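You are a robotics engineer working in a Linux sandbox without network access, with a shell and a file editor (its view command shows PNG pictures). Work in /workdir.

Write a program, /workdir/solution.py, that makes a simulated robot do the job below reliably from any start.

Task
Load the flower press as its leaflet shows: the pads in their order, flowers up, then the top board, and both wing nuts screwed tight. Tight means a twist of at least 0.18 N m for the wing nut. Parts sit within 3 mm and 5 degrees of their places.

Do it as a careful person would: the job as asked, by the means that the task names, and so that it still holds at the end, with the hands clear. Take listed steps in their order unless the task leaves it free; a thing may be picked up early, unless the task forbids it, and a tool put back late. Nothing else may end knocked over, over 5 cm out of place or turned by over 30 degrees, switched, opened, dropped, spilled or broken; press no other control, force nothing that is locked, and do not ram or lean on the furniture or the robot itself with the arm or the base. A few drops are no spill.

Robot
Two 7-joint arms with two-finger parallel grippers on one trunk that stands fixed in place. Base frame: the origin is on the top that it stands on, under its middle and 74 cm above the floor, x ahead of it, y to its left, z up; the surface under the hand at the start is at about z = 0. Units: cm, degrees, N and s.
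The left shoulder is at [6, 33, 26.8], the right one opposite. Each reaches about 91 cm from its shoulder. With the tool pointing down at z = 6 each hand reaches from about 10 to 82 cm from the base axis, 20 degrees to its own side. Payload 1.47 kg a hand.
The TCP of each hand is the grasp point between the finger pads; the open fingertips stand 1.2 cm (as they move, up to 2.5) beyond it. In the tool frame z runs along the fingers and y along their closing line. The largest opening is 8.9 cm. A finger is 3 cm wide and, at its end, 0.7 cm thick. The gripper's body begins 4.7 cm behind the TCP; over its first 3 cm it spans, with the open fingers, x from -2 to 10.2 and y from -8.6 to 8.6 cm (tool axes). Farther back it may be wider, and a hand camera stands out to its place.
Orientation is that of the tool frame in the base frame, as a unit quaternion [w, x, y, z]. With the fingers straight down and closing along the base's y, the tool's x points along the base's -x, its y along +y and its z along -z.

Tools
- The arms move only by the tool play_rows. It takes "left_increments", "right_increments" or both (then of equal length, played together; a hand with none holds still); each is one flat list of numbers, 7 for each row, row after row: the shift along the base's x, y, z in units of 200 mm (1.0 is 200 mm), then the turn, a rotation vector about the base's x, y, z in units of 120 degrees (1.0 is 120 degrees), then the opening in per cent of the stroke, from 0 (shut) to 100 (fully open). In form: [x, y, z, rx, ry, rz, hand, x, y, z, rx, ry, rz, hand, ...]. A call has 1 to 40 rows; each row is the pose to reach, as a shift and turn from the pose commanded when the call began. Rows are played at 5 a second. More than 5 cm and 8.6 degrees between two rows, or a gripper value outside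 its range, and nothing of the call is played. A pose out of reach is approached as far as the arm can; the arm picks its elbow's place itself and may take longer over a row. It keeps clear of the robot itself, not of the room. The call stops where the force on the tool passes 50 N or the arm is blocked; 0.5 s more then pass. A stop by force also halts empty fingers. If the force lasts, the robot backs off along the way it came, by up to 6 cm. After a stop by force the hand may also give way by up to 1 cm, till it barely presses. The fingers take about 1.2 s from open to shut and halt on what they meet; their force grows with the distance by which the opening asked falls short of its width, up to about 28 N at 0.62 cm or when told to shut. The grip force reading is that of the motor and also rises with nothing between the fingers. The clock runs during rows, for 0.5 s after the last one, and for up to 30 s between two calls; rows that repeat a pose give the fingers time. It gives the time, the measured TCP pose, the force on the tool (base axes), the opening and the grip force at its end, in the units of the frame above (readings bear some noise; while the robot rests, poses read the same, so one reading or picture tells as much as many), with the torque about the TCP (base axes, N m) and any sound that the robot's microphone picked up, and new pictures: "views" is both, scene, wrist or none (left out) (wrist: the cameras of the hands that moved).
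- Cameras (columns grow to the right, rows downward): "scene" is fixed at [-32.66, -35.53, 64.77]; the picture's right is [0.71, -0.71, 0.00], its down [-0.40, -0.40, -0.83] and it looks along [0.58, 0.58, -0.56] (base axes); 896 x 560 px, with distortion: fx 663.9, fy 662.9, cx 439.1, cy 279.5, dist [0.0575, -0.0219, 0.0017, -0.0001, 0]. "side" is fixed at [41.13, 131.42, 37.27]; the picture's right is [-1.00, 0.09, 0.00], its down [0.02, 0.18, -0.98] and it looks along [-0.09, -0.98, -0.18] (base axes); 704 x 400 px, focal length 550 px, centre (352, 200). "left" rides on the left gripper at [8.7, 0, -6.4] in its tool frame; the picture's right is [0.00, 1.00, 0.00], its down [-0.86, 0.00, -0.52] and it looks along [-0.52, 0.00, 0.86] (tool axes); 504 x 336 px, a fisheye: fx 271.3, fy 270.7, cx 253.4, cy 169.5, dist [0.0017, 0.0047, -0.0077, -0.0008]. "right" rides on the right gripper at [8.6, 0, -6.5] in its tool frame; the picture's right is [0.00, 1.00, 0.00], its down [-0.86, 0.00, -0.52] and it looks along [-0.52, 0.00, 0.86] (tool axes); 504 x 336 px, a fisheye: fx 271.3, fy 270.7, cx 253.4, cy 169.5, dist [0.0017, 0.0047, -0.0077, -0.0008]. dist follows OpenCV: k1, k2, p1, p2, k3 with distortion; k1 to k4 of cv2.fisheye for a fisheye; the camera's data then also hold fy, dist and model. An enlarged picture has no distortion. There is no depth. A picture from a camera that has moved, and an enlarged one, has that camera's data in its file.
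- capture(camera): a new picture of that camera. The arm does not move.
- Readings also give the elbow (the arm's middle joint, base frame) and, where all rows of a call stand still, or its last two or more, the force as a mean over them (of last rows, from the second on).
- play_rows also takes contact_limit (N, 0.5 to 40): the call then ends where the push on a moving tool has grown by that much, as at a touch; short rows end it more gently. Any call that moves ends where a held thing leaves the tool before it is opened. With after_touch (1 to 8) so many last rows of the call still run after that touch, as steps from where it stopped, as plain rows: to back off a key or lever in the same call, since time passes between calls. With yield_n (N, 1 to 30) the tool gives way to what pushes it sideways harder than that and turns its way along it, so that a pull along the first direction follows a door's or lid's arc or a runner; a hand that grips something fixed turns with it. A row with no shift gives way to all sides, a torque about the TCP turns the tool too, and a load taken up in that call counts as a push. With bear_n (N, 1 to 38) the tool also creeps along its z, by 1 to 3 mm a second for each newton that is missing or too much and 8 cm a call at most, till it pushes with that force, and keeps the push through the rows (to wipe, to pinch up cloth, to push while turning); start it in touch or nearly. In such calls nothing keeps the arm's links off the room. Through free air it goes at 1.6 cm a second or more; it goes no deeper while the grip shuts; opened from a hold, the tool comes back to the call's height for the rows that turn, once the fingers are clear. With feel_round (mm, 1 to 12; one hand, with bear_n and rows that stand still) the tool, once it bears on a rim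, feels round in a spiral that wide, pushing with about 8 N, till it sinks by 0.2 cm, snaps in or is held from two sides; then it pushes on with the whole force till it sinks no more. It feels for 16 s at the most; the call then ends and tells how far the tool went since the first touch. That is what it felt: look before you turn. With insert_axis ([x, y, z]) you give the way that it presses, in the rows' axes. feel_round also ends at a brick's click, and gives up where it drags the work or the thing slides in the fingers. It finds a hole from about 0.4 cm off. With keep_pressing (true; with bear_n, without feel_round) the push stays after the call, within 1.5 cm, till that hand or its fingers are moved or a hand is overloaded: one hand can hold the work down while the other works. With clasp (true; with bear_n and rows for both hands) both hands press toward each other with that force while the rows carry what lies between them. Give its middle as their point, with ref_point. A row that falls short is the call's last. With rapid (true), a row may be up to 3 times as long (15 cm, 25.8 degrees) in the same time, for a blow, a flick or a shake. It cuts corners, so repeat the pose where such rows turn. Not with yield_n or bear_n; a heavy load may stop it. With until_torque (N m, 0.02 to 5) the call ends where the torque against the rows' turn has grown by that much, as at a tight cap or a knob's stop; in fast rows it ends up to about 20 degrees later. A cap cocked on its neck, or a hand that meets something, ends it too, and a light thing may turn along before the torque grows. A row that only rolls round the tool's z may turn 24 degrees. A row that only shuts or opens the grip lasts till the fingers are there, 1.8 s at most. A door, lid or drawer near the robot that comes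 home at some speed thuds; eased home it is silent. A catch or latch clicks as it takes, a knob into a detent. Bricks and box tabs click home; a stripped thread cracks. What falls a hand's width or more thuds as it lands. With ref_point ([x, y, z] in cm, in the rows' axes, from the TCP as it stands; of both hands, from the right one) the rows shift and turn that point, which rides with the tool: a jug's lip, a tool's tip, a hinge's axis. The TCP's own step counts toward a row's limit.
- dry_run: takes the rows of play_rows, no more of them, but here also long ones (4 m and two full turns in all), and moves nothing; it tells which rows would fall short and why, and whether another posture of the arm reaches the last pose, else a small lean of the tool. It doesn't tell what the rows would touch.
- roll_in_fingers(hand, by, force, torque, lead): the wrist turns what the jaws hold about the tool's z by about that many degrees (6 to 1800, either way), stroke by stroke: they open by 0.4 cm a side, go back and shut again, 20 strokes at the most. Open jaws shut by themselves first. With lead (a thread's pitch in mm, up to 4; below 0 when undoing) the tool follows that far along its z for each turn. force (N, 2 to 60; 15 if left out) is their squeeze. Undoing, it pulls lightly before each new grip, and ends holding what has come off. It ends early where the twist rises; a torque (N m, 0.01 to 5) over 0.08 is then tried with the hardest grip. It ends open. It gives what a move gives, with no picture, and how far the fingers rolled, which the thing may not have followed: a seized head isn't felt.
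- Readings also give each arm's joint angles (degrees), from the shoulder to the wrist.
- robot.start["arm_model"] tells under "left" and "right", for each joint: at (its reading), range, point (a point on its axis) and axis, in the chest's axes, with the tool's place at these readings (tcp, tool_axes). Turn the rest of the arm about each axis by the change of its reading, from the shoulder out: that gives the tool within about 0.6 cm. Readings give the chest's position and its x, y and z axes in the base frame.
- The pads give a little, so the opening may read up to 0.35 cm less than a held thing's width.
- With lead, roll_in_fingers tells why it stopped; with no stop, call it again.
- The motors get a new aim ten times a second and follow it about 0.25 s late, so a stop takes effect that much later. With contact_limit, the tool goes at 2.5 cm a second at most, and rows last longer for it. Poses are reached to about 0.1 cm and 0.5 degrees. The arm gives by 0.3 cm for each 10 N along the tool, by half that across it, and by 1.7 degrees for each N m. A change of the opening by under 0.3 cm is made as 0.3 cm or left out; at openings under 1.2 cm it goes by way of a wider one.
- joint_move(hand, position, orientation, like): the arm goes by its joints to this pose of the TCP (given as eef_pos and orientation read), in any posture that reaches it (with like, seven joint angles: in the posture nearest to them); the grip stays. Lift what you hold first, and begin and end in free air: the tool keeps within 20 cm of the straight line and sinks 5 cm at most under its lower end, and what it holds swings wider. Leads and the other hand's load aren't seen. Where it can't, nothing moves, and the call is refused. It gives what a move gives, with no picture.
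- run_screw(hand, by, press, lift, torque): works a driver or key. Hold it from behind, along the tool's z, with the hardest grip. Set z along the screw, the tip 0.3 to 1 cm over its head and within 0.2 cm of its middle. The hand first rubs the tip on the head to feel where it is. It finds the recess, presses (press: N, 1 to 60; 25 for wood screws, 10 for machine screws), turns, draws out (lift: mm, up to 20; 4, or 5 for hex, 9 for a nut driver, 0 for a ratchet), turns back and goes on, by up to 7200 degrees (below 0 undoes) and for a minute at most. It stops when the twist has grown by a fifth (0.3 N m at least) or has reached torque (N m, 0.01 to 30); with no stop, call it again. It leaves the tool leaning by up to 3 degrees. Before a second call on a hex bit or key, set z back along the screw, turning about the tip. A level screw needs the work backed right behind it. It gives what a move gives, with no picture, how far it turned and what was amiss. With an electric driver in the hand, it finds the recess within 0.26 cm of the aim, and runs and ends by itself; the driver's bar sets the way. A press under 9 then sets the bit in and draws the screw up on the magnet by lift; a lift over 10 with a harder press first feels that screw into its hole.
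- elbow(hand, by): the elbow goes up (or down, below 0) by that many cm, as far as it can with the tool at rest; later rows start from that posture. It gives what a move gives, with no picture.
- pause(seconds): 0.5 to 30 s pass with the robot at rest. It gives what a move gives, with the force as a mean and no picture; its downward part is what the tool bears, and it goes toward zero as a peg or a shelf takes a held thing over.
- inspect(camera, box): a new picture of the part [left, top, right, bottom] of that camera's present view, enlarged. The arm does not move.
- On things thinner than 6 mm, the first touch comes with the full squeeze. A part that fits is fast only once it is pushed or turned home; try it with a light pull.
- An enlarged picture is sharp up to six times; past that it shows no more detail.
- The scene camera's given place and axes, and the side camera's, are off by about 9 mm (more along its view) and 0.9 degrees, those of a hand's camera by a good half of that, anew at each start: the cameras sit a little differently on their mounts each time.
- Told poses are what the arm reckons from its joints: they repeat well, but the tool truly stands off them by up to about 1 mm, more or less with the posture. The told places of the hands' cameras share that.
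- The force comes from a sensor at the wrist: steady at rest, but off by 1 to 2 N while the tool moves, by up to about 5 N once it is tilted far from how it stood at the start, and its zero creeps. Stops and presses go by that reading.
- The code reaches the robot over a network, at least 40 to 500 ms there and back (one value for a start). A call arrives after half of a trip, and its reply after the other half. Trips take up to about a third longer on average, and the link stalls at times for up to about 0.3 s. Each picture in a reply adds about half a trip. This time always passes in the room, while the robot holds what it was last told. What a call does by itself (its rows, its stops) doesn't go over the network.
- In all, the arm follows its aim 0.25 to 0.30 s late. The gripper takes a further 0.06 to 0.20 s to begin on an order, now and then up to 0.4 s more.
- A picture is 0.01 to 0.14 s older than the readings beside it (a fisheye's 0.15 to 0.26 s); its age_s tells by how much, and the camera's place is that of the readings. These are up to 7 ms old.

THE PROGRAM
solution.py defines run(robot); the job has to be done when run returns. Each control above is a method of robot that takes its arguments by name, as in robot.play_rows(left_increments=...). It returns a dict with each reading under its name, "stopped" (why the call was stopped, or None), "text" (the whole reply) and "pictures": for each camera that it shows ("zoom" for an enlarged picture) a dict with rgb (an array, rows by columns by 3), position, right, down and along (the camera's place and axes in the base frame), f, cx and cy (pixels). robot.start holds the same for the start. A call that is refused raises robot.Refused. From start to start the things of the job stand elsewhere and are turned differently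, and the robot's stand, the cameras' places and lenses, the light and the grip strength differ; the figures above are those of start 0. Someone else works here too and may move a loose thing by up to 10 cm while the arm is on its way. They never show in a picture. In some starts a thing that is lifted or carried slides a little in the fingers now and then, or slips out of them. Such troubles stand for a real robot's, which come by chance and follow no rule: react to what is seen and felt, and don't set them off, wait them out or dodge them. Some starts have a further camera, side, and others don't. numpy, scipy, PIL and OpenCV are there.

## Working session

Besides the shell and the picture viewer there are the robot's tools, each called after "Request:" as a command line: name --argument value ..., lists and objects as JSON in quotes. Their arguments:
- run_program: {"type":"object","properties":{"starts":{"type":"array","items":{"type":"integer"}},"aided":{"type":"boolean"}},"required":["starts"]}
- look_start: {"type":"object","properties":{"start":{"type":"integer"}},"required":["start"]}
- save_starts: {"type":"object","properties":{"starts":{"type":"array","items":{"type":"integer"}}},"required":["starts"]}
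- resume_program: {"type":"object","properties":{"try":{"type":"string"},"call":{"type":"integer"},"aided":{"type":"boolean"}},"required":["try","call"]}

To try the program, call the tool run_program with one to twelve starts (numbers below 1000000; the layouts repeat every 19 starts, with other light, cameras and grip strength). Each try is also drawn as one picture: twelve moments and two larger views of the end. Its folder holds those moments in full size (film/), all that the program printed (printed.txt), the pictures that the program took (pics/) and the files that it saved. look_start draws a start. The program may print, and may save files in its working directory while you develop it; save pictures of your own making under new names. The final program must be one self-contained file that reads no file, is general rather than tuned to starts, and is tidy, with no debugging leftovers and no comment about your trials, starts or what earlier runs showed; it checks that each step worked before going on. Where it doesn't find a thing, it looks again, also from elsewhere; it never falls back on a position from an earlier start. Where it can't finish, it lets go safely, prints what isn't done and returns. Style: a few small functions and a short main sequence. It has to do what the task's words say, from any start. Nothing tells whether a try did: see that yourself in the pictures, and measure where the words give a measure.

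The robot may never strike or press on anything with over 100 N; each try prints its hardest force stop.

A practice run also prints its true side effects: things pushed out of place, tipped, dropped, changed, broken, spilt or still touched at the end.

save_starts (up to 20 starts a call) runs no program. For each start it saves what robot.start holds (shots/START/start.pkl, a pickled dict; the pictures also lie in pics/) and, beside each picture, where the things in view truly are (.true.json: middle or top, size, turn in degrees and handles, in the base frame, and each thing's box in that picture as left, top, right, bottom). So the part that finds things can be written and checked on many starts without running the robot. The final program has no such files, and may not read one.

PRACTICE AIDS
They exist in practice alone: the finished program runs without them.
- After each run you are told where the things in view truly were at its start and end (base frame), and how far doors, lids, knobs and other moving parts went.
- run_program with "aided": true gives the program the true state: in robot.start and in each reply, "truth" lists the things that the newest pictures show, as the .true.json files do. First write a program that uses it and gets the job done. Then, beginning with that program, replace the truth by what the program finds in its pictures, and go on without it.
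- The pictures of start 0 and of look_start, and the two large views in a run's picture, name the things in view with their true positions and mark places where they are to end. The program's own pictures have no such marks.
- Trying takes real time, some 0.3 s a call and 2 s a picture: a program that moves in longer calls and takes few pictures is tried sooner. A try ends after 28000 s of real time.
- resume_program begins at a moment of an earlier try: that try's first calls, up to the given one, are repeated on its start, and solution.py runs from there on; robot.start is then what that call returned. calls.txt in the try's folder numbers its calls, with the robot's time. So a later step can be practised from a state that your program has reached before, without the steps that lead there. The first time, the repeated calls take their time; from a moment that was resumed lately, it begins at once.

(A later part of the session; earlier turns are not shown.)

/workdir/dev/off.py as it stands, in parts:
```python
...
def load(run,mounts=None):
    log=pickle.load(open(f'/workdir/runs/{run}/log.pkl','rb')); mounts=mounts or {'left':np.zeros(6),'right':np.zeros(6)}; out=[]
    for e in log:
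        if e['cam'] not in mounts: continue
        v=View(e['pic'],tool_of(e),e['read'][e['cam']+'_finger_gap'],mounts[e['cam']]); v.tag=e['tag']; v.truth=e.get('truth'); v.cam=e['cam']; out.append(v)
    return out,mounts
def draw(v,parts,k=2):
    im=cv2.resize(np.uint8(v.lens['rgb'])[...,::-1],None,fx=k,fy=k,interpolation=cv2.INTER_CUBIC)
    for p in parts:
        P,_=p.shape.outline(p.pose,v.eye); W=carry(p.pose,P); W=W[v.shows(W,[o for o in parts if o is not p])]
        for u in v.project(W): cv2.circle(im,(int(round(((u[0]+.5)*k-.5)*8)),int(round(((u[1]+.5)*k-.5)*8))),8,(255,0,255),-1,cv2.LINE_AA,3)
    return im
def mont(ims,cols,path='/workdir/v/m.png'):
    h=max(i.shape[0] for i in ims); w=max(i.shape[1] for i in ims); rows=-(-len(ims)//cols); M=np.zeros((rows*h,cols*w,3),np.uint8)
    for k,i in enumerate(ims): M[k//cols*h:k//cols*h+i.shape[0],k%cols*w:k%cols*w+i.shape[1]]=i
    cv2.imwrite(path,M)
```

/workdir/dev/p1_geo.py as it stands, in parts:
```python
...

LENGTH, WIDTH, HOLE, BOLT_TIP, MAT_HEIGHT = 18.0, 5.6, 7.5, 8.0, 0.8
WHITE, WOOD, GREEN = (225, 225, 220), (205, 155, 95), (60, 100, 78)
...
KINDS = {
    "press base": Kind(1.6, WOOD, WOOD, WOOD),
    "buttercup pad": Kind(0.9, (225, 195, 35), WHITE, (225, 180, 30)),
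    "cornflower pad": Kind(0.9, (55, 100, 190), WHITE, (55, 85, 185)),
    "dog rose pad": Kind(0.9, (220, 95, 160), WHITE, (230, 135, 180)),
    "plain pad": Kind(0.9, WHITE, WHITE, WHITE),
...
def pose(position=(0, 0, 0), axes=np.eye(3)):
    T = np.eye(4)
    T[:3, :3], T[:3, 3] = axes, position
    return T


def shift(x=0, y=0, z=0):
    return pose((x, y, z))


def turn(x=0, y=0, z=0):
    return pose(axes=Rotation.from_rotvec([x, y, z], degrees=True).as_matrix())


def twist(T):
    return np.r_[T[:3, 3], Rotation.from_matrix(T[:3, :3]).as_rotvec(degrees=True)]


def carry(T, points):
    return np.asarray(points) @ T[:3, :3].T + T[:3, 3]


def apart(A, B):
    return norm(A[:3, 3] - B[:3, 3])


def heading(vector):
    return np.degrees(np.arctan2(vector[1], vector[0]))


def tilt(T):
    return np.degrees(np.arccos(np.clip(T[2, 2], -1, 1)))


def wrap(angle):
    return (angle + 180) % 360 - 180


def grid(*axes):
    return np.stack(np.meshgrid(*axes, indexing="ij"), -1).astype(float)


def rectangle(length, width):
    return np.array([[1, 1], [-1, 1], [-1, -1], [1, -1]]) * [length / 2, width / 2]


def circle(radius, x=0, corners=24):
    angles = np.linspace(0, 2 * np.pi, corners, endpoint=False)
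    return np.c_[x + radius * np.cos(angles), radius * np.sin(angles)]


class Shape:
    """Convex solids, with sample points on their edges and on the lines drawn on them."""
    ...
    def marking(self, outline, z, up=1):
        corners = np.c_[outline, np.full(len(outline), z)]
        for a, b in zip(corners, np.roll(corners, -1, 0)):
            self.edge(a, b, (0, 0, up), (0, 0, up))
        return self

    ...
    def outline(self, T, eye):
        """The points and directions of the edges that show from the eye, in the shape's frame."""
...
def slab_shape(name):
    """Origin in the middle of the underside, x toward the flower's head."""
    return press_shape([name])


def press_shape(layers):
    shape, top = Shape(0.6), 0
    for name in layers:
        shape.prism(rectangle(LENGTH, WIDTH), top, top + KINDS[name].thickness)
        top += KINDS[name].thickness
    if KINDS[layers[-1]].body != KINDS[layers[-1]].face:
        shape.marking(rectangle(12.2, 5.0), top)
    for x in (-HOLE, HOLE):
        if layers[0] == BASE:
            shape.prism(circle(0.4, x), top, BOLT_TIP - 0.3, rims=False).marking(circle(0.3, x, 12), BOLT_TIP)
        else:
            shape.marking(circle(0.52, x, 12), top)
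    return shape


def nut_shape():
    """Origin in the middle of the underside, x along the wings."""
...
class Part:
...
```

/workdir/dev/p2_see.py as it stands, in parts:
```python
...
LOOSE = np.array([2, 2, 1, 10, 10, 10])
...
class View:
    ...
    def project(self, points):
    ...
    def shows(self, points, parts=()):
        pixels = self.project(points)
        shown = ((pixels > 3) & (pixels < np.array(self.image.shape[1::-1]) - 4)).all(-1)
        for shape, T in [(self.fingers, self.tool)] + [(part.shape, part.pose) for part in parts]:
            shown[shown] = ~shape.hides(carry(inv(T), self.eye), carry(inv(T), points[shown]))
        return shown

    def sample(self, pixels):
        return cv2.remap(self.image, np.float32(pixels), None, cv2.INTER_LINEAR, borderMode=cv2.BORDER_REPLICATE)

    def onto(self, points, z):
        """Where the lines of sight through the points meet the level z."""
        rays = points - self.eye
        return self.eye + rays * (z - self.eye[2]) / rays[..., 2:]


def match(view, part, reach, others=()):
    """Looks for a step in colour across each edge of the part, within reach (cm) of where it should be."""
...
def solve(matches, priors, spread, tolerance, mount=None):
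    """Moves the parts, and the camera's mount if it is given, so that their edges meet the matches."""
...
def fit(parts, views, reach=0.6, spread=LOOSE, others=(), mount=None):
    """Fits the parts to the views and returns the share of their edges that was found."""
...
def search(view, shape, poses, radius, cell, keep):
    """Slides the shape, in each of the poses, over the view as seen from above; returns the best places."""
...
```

View /workdir/v/m.png

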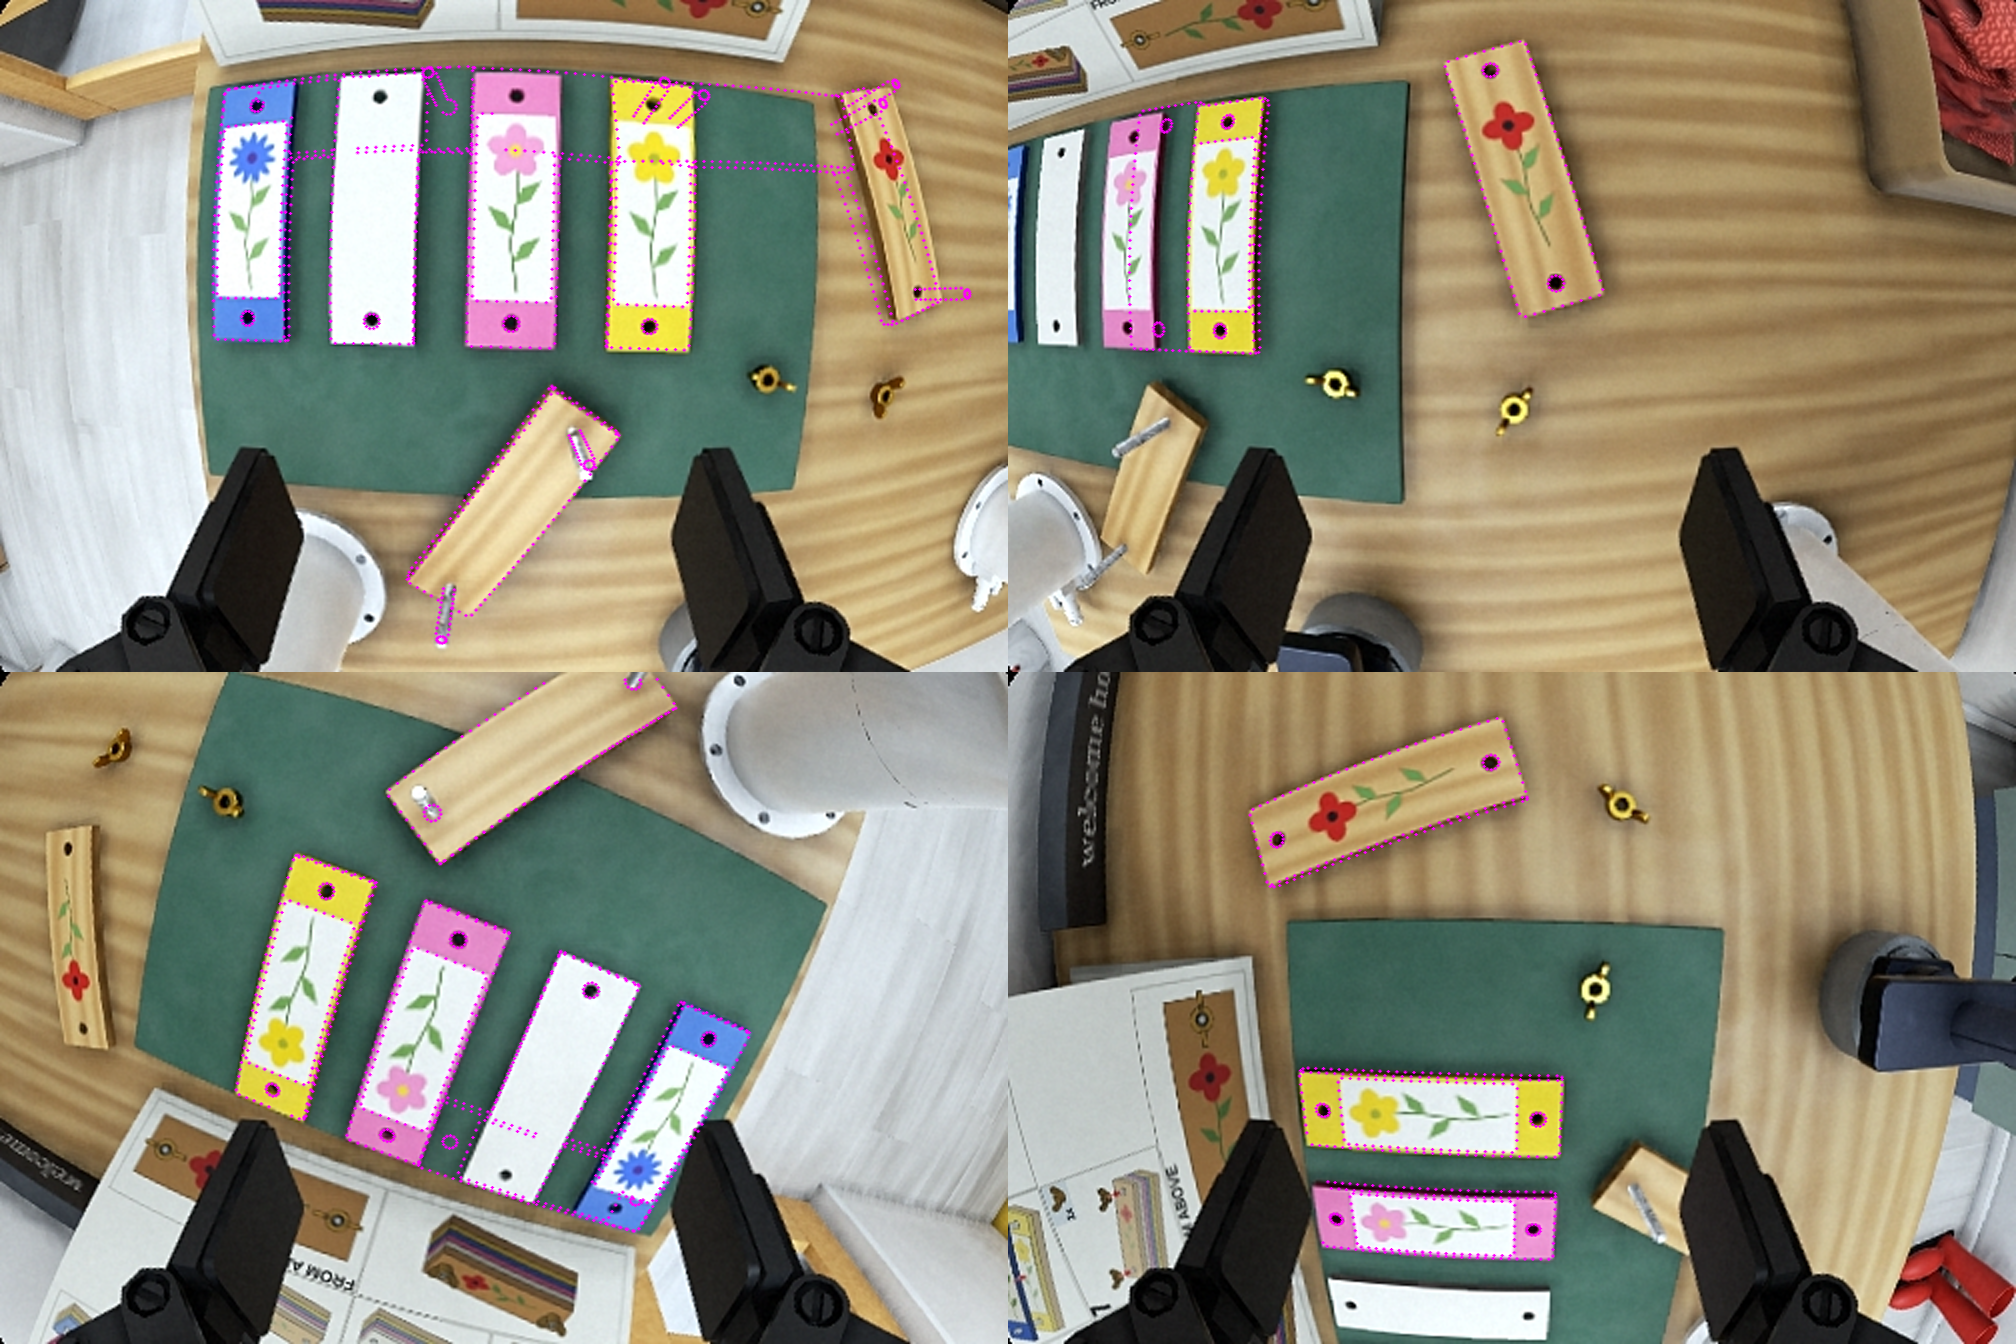

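```bash
cd /workdir && cat > dev/p3_find.py <<'E'

FLOOR = grid(np.arange(4, 52, 0.2), np.arange(-34, 62, 0.2), [MAT_HEIGHT])[:, :, 0]
FACE = Shape(1.0).marking(rectangle(LENGTH, WIDTH), 0).marking(rectangle(LENGTH, WIDTH)[[1, 2]], 0).marking(
    rectangle(LENGTH, WIDTH)[[3, 0]], 0)
SHAPES = {name: slab_shape(name) for name in KINDS}
NUT = nut_shape()


def identify(views, face, others=()):
    """Tells by its colours which slab has its upper face at this pose: (misfit, name, pose)."""
    spots = (grid([-8.4, -6.7, 6.7, 8.4], [-2, -1.3, 1.3, 2]), grid([-5.5, -3, -1, 1], [-2.1, 2.1]),
             circle(0.7, 3.4), grid([-5, -4.2, -3.4], [-1.6, -1, 1, 1.6]))
    options = []
    for T in (face, face @ turn(z=180)):
        colours = []
        for spot in spots:
            points = carry(T, np.c_[spot.reshape(-1, 2), np.full(spot.size // 2, 0.05)])
            seen = np.concatenate([view.sample(view.project(points)[None])[0][view.shows(points, others)] for view in views])
            colours.append(np.median(seen, 0) if len(seen) else [0] * 3)
        for name, kind in KINDS.items():
            ratio = np.log((np.array(colours) + 50) / (np.array([kind.body, kind.face, kind.petal, kind.face]) + 50))
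            options.append((ratio.std(), name, T @ shift(z=-kind.thickness)))
    return min(options, key=lambda option: option[0])


def find_faces(view, level=1.6):
    """Poses of what looks like a slab's upper face, about flat and near this level."""
    centre = pose(view.onto(carry(view.tool, [7, 0, 0]), level))
    faces = []
    for score, T in search(view, FACE, [centre @ turn(z=a) for a in range(0, 180, 3)], 28, 0.2, 300):
        if score > 0.76 and all(apart(T, other) > 4 for other in faces):
            faces.append(T)
    return faces


def appraise(views, face, others=()):
    """Names and fits the slab with this upper face: (merit, part)."""
    for reach in (0.8, 0.5):
        misfit, name, T = identify(views, face, others)
        part = Part(name, SHAPES[name], T)
        share = fit([part], views, reach, others=others)
        face = part.pose @ shift(z=KINDS[name].thickness)
    return share - 2 * misfit, part


def calibrate(views, mount):
    """Finds the camera's offset from slabs that several views show."""
    sightings = sorted(((*appraise([view], face), view) for view in views for face in find_faces(view)),
                       key=lambda item: -item[0])
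    parts, matches = {}, []
    for merit, part, view in sightings:
        first = parts.get(part.name, part)
        if merit > 0.3 and apart(first.pose, part.pose) < 2.5:
            parts[part.name] = first
            m = match(view, part, 0.2)
            flip = np.sign(first.pose[:3, 0] @ part.pose[:3, 0])
            matches.append(m._replace(part=first, points=m.points * [flip, flip, 1]))
    for tolerance in (1, 0.3, 0.1):
        solve(matches, {part: part.pose for part in parts.values()}, LOOSE, tolerance, mount)
    return fit(list(parts.values()), views, 0.3, mount=mount), parts
E
cat > dev/t5.py <<'E'
exec(open('/workdir/dev/off.py').read()); exec(open('/workdir/dev/p3_find.py').read())
def err(p,truth):
    tr=[t for t in truth if t['name']==p.name]
    if not tr: return 'none'
    tr=tr[0]; h=4 if p.name==BASE else KINDS[p.name].thickness/2
    return '%s %s y%.1f t%.1f/%.0f'%(p.name[:4],carry(p.pose,[0,0,h])-tr['centre'],wrap(2*(heading(p.pose[:,0])-tr['yaw']))/2,tilt(p.pose),tr['tilt'])
if __name__=='__main__':
  for run in sys.argv[1:]:
    V,m=load(run); L=[v for v in V if v.tag=='L']; t=time.time()
    sh,parts=calibrate(L,m['left']); truth=sum([v.truth for v in L],[])
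    print(run,'%.1fs'%(time.time()-t),m['left'],'%.2f'%sh)
    for p in parts.values(): print('    ',err(p,truth))
    pickle.dump((m['left'],{k:p.pose for k,p in parts.items()}),open('/workdir/v/cal_%s.pkl'%run,'wb'))
E
python3 dev/t5.py 009_start13 009_start0 009_start5 008_start18 008_start4 009_start2 008_start0 008_start13
```

```text
009_start13 3.2s [ 0.16  0.25  0.11  0.52 -0.21 -0.08] 0.74
     pres [-0.15  0.01  0.57] y0.2 t0.4/0
     top  [-0.15  0.    0.54] y0.1 t0.2/0
     plai [-0.21 -0.06  0.63] y0.1 t2.2/0
     butt [-0.16 -0.    0.52] y-0.1 t0.3/0
     dog  [-0.16  0.01  0.51] y-0.0 t0.4/0
     corn [-0.16 -0.03  0.48] y0.0 t0.8/0
009_start0 3.3s [-0.44 -0.02 -0.49  0.43 -0.3   0.07] 0.79
     plai [ 0.14  0.06 -0.3 ] y0.0 t0.3/0
     pres [ 0.11  0.1  -0.33] y0.1 t0.5/0
     top  [ 0.26  0.24 -0.7 ] y-0.8 t2.4/4
     dog  [ 0.16  0.08 -0.36] y0.0 t0.6/0
     corn [ 0.15  0.05 -0.32] y0.1 t0.4/0
     butt [ 0.16  0.06 -0.35] y-0.1 t0.3/0
009_start5 2.9s [ 0.07  0.15 -0.01  0.6   0.05  0.29] 0.72
     plai [ 0.04 -0.1   0.59] y-0.1 t0.9/0
     top  [ 0.04 -0.11  0.71] y0.1 t0.0/0
     pres [18.25  9.79  0.71] y75.1 t0.0/3
     butt [ 0.05 -0.13  0.63] y0.0 t0.2/0
     corn [ 0.05 -0.13  0.48] y-0.0 t2.7/0
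     dog  [ 0.   -0.08  0.61] y-0.5 t1.1/0
008_start18 3.2s [ 0.07  0.19  0.05  0.31  0.29 -0.17] 0.76
     plai [ 0.12 -0.    0.09] y-0.3 t0.4/0
     butt [0.09 0.01 0.12] y-0.3 t0.2/0
     pres [0.03 0.07 0.12] y0.0 t0.3/0
     dog  [ 0.1  -0.    0.08] y-0.3 t0.3/0
     corn [0.14 0.01 0.04] y-0.2 t1.8/0
008_start4 3.1s [ 0.08  0.46 -0.24  0.59  0.04  0.74] 0.73
     plai [ 0.15 -0.01  0.01] y0.5 t1.5/0
     top  [ 0.14 -0.07 -0.05] y0.4 t0.3/0
     pres [ 0.05 -0.04 -0.25] y0.6 t6.5/7
     dog  [ 0.12  0.01 -0.09] y0.4 t0.3/0
     butt [ 0.19 -0.03 -0.08] y0.4 t0.7/0
     corn [ 0.21  0.13 -0.15] y0.2 t1.0/0
009_start2 3.1s [ 0.24  0.64 -0.06 -0.07 -0.48  0.29] 0.77
     plai [ 0.01  0.12 -0.26] y0.3 t0.3/0
     top  [ 0.02 -0.17 -0.9 ] y0.3 t15.8/0
     corn [-0.03  0.1  -0.24] y0.4 t0.6/0
     pres [ 22.99 -30.46  -1.1 ] y51.4 t0.5/4
     dog  [-0.05  0.1  -0.26] y0.4 t0.2/0
     butt [-0.01  0.1  -0.27] y0.3 t0.2/0
008_start0 3.3s [-0.37 -0.06 -0.85  0.35 -0.12  0.09] 0.82
     top  [0.12 0.04 0.01] y0.1 t3.8/4
     plai [ 0.15  0.02 -0.04] y0.0 t0.1/0
     butt [ 0.11  0.02 -0.02] y-0.1 t0.2/0
     pres [ 0.03  0.09 -0.06] y0.3 t0.6/0
     dog  [ 0.12  0.04 -0.03] y-0.1 t0.3/0
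     corn [ 0.14  0.05 -0.08] y0.0 t0.9/0
008_start13 3.3s [ 0.06  0.14  0.6   0.46 -0.18 -0.13] 0.69
     plai [-0.08 -0.05 -0.08] y-0.1 t1.3/0
     top  [-0.09 -0.1  -0.01] y-0.0 t1.2/0
     pres [ 0.07 -0.12 -0.55] y-0.3 t11.1/0
     dog  [-0.06 -0.05 -0.11] y-0.0 t0.3/0
     butt [-0.05 -0.08 -0.08] y-0.1 t0.2/0
     corn [-0.04  0.02 -0.12] y0.1 t0.7/0
```

```bash
cd /workdir && cat > dev/t6.py <<'E'
exec(open('/workdir/dev/off.py').read()); exec(open('/workdir/dev/p3_find.py').read())
run='008_start0'; V,m=load(run); m['left'][:],P=pickle.load(open('/workdir/v/cal_%s.pkl'%run,'rb')); ims=[]
for k,name in enumerate(ORDER):
    v=[v for v in V if v.tag=='pre%d'%k][0]; p=Part(name,SHAPES[name],P[name]); print(name,fit([p],[v],.4),twist(inv(P[name])@p.pose))
    G=carry(p.pose,grid(np.arange(3.5,-3.5,-.02),np.arange(-10,10,.02),[KINDS[name].thickness])[:,:,0][...,[1,0,2]])
    v.image=np.float32(v.lens['rgb']); im=np.uint8(v.sample(v.project(G)))[...,::-1].copy()
    for x in range(-9,10): cv2.line(im,(int((x+10)*50),0),(int((x+10)*50),25),(255,0,255)); cv2.putText(im,str(x),(int((x+10)*50),20),0,.4,(255,255,255))
    Pm,_=p.shape.outline(p.pose,v.eye)
    for q in Pm[abs(Pm[:,2]-KINDS[name].thickness)<.01]: cv2.circle(im,(int((q[0]+10)*50),int((3.5-q[1])*50)),1,(255,0,255),-1)
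    ims.append(im)
mont(ims,2)
E
python3 dev/t6.py
```

```text
buttercup pad 0.943038 [ 0.   -0.    0.02  0.08 -0.1   0.02]
cornflower pad 0.9240506 [-0.04 -0.04  0.07  0.76 -0.31 -0.13]
dog rose pad 0.8924051 [-0.03 -0.05  0.02  0.1  -0.    0.02]
plain pad 0.89215684 [ 0.05  0.02  0.05 -0.1   0.31 -0.17]
top board 0.9705882 [-0.1  -0.03 -0.01 -0.4   0.24 -0.01]
```

View /workdir/v/m.png

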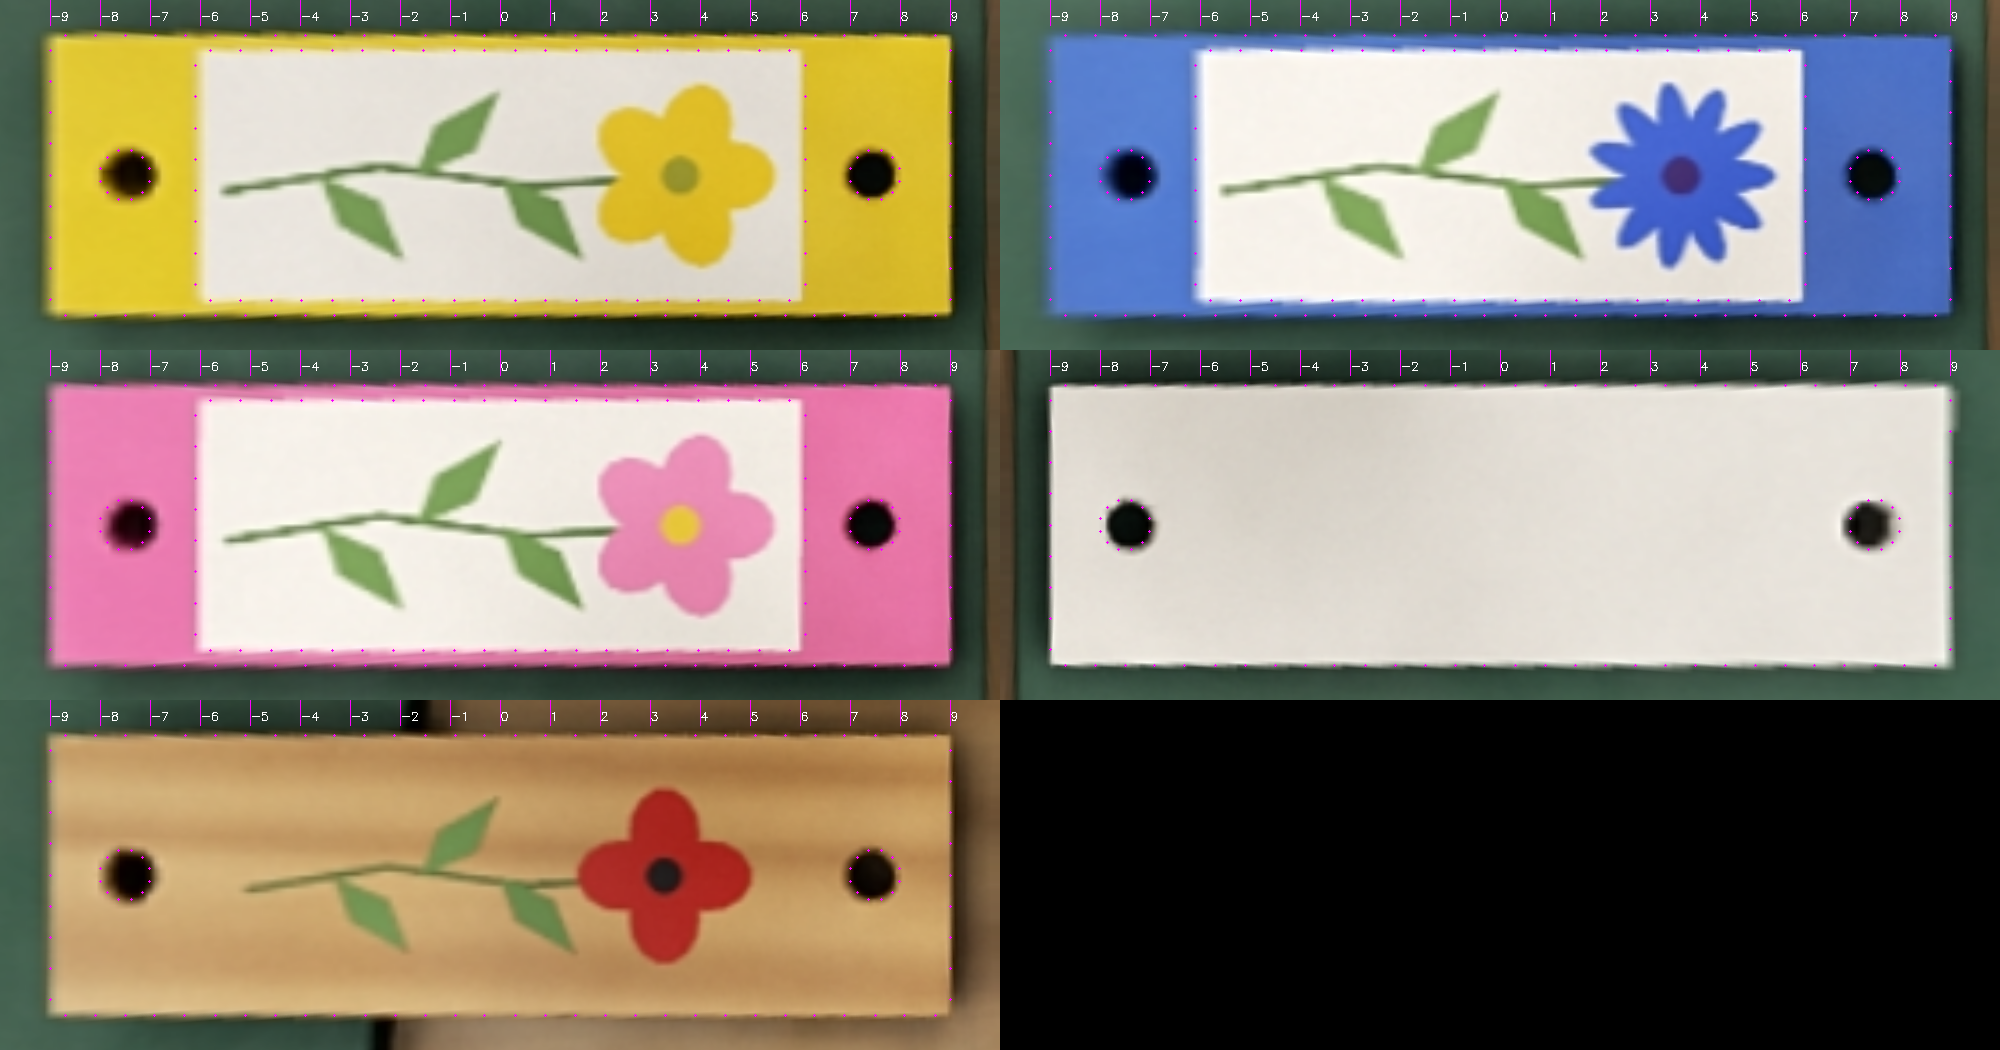

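```bash
cd /workdir && sed -i 's/18.0, 5.6, 7.5, 8.0/18.0, 5.6, 7.4, 8.0/; s/rectangle(12.2, 5.0)/rectangle(12.0, 5.0)/; s/circle(0.52, x, 12)/circle(0.5, x, 12)/' dev/p1_geo.py && cat > dev/t7.py <<'E'
exec(open('/workdir/dev/off.py').read()); exec(open('/workdir/dev/p3_find.py').read())
import collections
C=collections.defaultdict(list)
for run in ['009_start13','009_start0','009_start5','008_start18','008_start4','009_start2','009_start1','009_start15','008_start9','008_start6','008_start16','008_start12']:
    V,m=load(run); L=[v for v in V if v.tag=='L']; sh,parts=calibrate(L,m['left']); truth=sum([v.truth for v in L],[])
    for n,p in parts.items():
        tr=[t for t in truth if t['name']==n][0]
        if norm(p.pose[:2,3]-tr['centre'][:2])>1.5: print(run,n,'bad'); continue
        T=p.pose@shift(z=KINDS[n].thickness)
        if n in ORDER and abs(wrap(heading(T[:,0])-tr['yaw']))>90: T=T@turn(z=180)
        for v in L:
            cols=[]
            for spot in (grid([-8.4, -6.7, 6.7, 8.4], [-2, -1.3, 1.3, 2]), grid([-5.5, -3, -1, 1], [-2.1, 2.1]),circle(0.7, 3.4)):
                pts=carry(T, np.c_[spot.reshape(-1, 2), np.full(spot.size // 2, 0.05)]); s=v.shows(pts)
                if s.mean()>.7: cols.append(np.median(v.sample(v.project(pts)[None])[0][s],0))
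            if len(cols)==3: C[n].append(np.array(cols))
for n,c in C.items():
    c=np.array(c); print(n,len(c))
    for q in(0,50,100): print('   ',q,*np.percentile(c,q,axis=0).astype(int))
pickle.dump(dict(C),open('/workdir/v/colours.pkl','wb'))
E
python3 dev/t7.py
```

```text
009_start5 press base bad
009_start2 press base bad
009_start1 top board bad
009_start1 press base bad
008_start9 press base bad
press base 21
    0 [164 133  80] [162 127  75] [167 136  81]
    50 [196 161 101] [196 160  99] [201 167 103]
    100 [223 191 133] [223 189 125] [226 191 133]
top board 30
    0 [162 127  76] [92 91 47] [144  30  20]
    50 [185 151  93] [180 144  88] [175  42  34]
    100 [230 181 119] [229 179 112] [217 146  90]
plain pad 46
    0 [188 189 182] [186 186 180] [184 185 177]
    50 [220 217 213] [218 217 211] [221 217 213]
    100 [254 254 254] [254 254 254] [254 254 254]
buttercup pad 52
    0 [182 162  37] [189 188 174] [179 154  18]
    50 [213 195  48] [220 221 212] [216 191  35]
    100 [254 232  68] [254 254 252] [254 231  59]
dog rose pad 42
    0 [179  91 132] [189 186 181] [182 108 135]
    50 [211 116 162] [226 223 217] [219 143 172]
    100 [254 144 208] [254 254 254] [253 175 224]
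cornflower pad 32
    0 [ 61  94 165] [196 198 192] [ 50  81 173]
    50 [ 79 119 195] [228 229 225] [ 74 108 205]
    100 [ 97 146 237] [254 254 254] [ 92 134 249]
```

```bash
cd /workdir && cat > dev/t8.py <<'E'
exec(open('/workdir/dev/off.py').read()); exec(open('/workdir/dev/p3_find.py').read())
ims=[]
for run in sys.argv[1:]:
    V,m=load(run); L=[v for v in V if v.tag=='L']
    for i,v in enumerate(L):
        S=[(*appraise([v],f),f) for f in find_faces(v)]
        S=[(a,p,f) for a,p,f in S if p.name in(BASE,'top board') and a>.1]
        print(run,i,[(p.name,round(a,2),p.pose[:3,3].round(1).tolist(),round(tilt(p.pose)),round(identify([v],f)[0],2)) for a,p,f in S])
        ims.append(draw(v,[p for a,p,f in S],1))
mont(ims,4)
E
python3 dev/t8.py 009_start5 009_start1 009_start2 008_start9
```

```text
009_start5 0 []
009_start5 1 [('top board', np.float64(0.7), [33.6, -1.5, 0.8], 4, np.float64(0.05))]
009_start5 2 [('press base', np.float64(0.45), [33.6, -0.6, 0.3], 8, np.float64(0.07)), ('press base', np.float64(0.49), [15.0, -10.3, 0.0], 1, np.float64(0.08))]
009_start5 3 [('press base', np.float64(0.55), [34.1, -1.3, -0.4], 6, np.float64(0.05))]
009_start5 4 [('press base', np.float64(0.69), [33.5, -0.5, 1.0], 4, np.float64(0.06)), ('press base', np.float64(0.6), [15.3, -10.3, 1.0], 3, np.float64(0.09))]
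009_start1 0 []
009_start1 1 [('press base', np.float64(0.68), [37.5, 9.2, 0.7], 9, np.float64(0.06)), ('press base', np.float64(0.34), [20.4, 32.1, -0.5], 3, np.float64(0.11))]
009_start1 2 [('press base', np.float64(0.43), [37.7, 9.9, 1.0], 2, np.float64(0.07)), ('press base', np.float64(0.2), [44.4, 13.8, -0.1], 3, np.float64(0.21))]
009_start1 3 [('press base', np.float64(0.63), [38.4, 9.7, 1.3], 9, np.float64(0.05)), ('press base', np.float64(0.6), [21.8, 31.2, 1.4], 2, np.float64(0.11))]
009_start1 4 [('top board', np.float64(0.73), [38.1, 12.0, -0.9], 22, np.float64(0.09))]
009_start2 0 []
009_start2 1 [('press base', np.float64(0.49), [12.9, 17.9, -0.8], 1, np.float64(0.11)), ('press base', np.float64(0.16), [35.9, -11.1, -0.7], 4, np.float64(0.13))]
009_start2 2 [('press base', np.float64(0.68), [36.1, -12.4, -0.7], 1, np.float64(0.06))]
009_start2 3 []
009_start2 4 [('top board', np.float64(0.82), [36.6, -13.0, -0.2], 2, np.float64(0.06))]
008_start9 0 [('press base', np.float64(0.59), [21.4, 24.0, 0.2], 1, np.float64(0.07))]
008_start9 1 [('press base', np.float64(0.61), [21.1, 23.8, 0.2], 0, np.float64(0.06))]
008_start9 2 [('press base', np.float64(0.68), [20.9, 24.1, 0.4], 1, np.float64(0.07)), ('press base', np.float64(0.52), [37.1, -2.5, 0.1], 3, np.float64(0.05))]
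008_start9 3 [('press base', np.float64(0.63), [37.3, -2.5, -0.1], 3, np.float64(0.07))]
008_start9 4 [('press base', np.float64(0.68), [20.8, 24.7, -0.1], 2, np.float64(0.11)), ('press base', np.float64(0.69), [37.5, -2.3, -1.2], 11, np.float64(0.05))]
```

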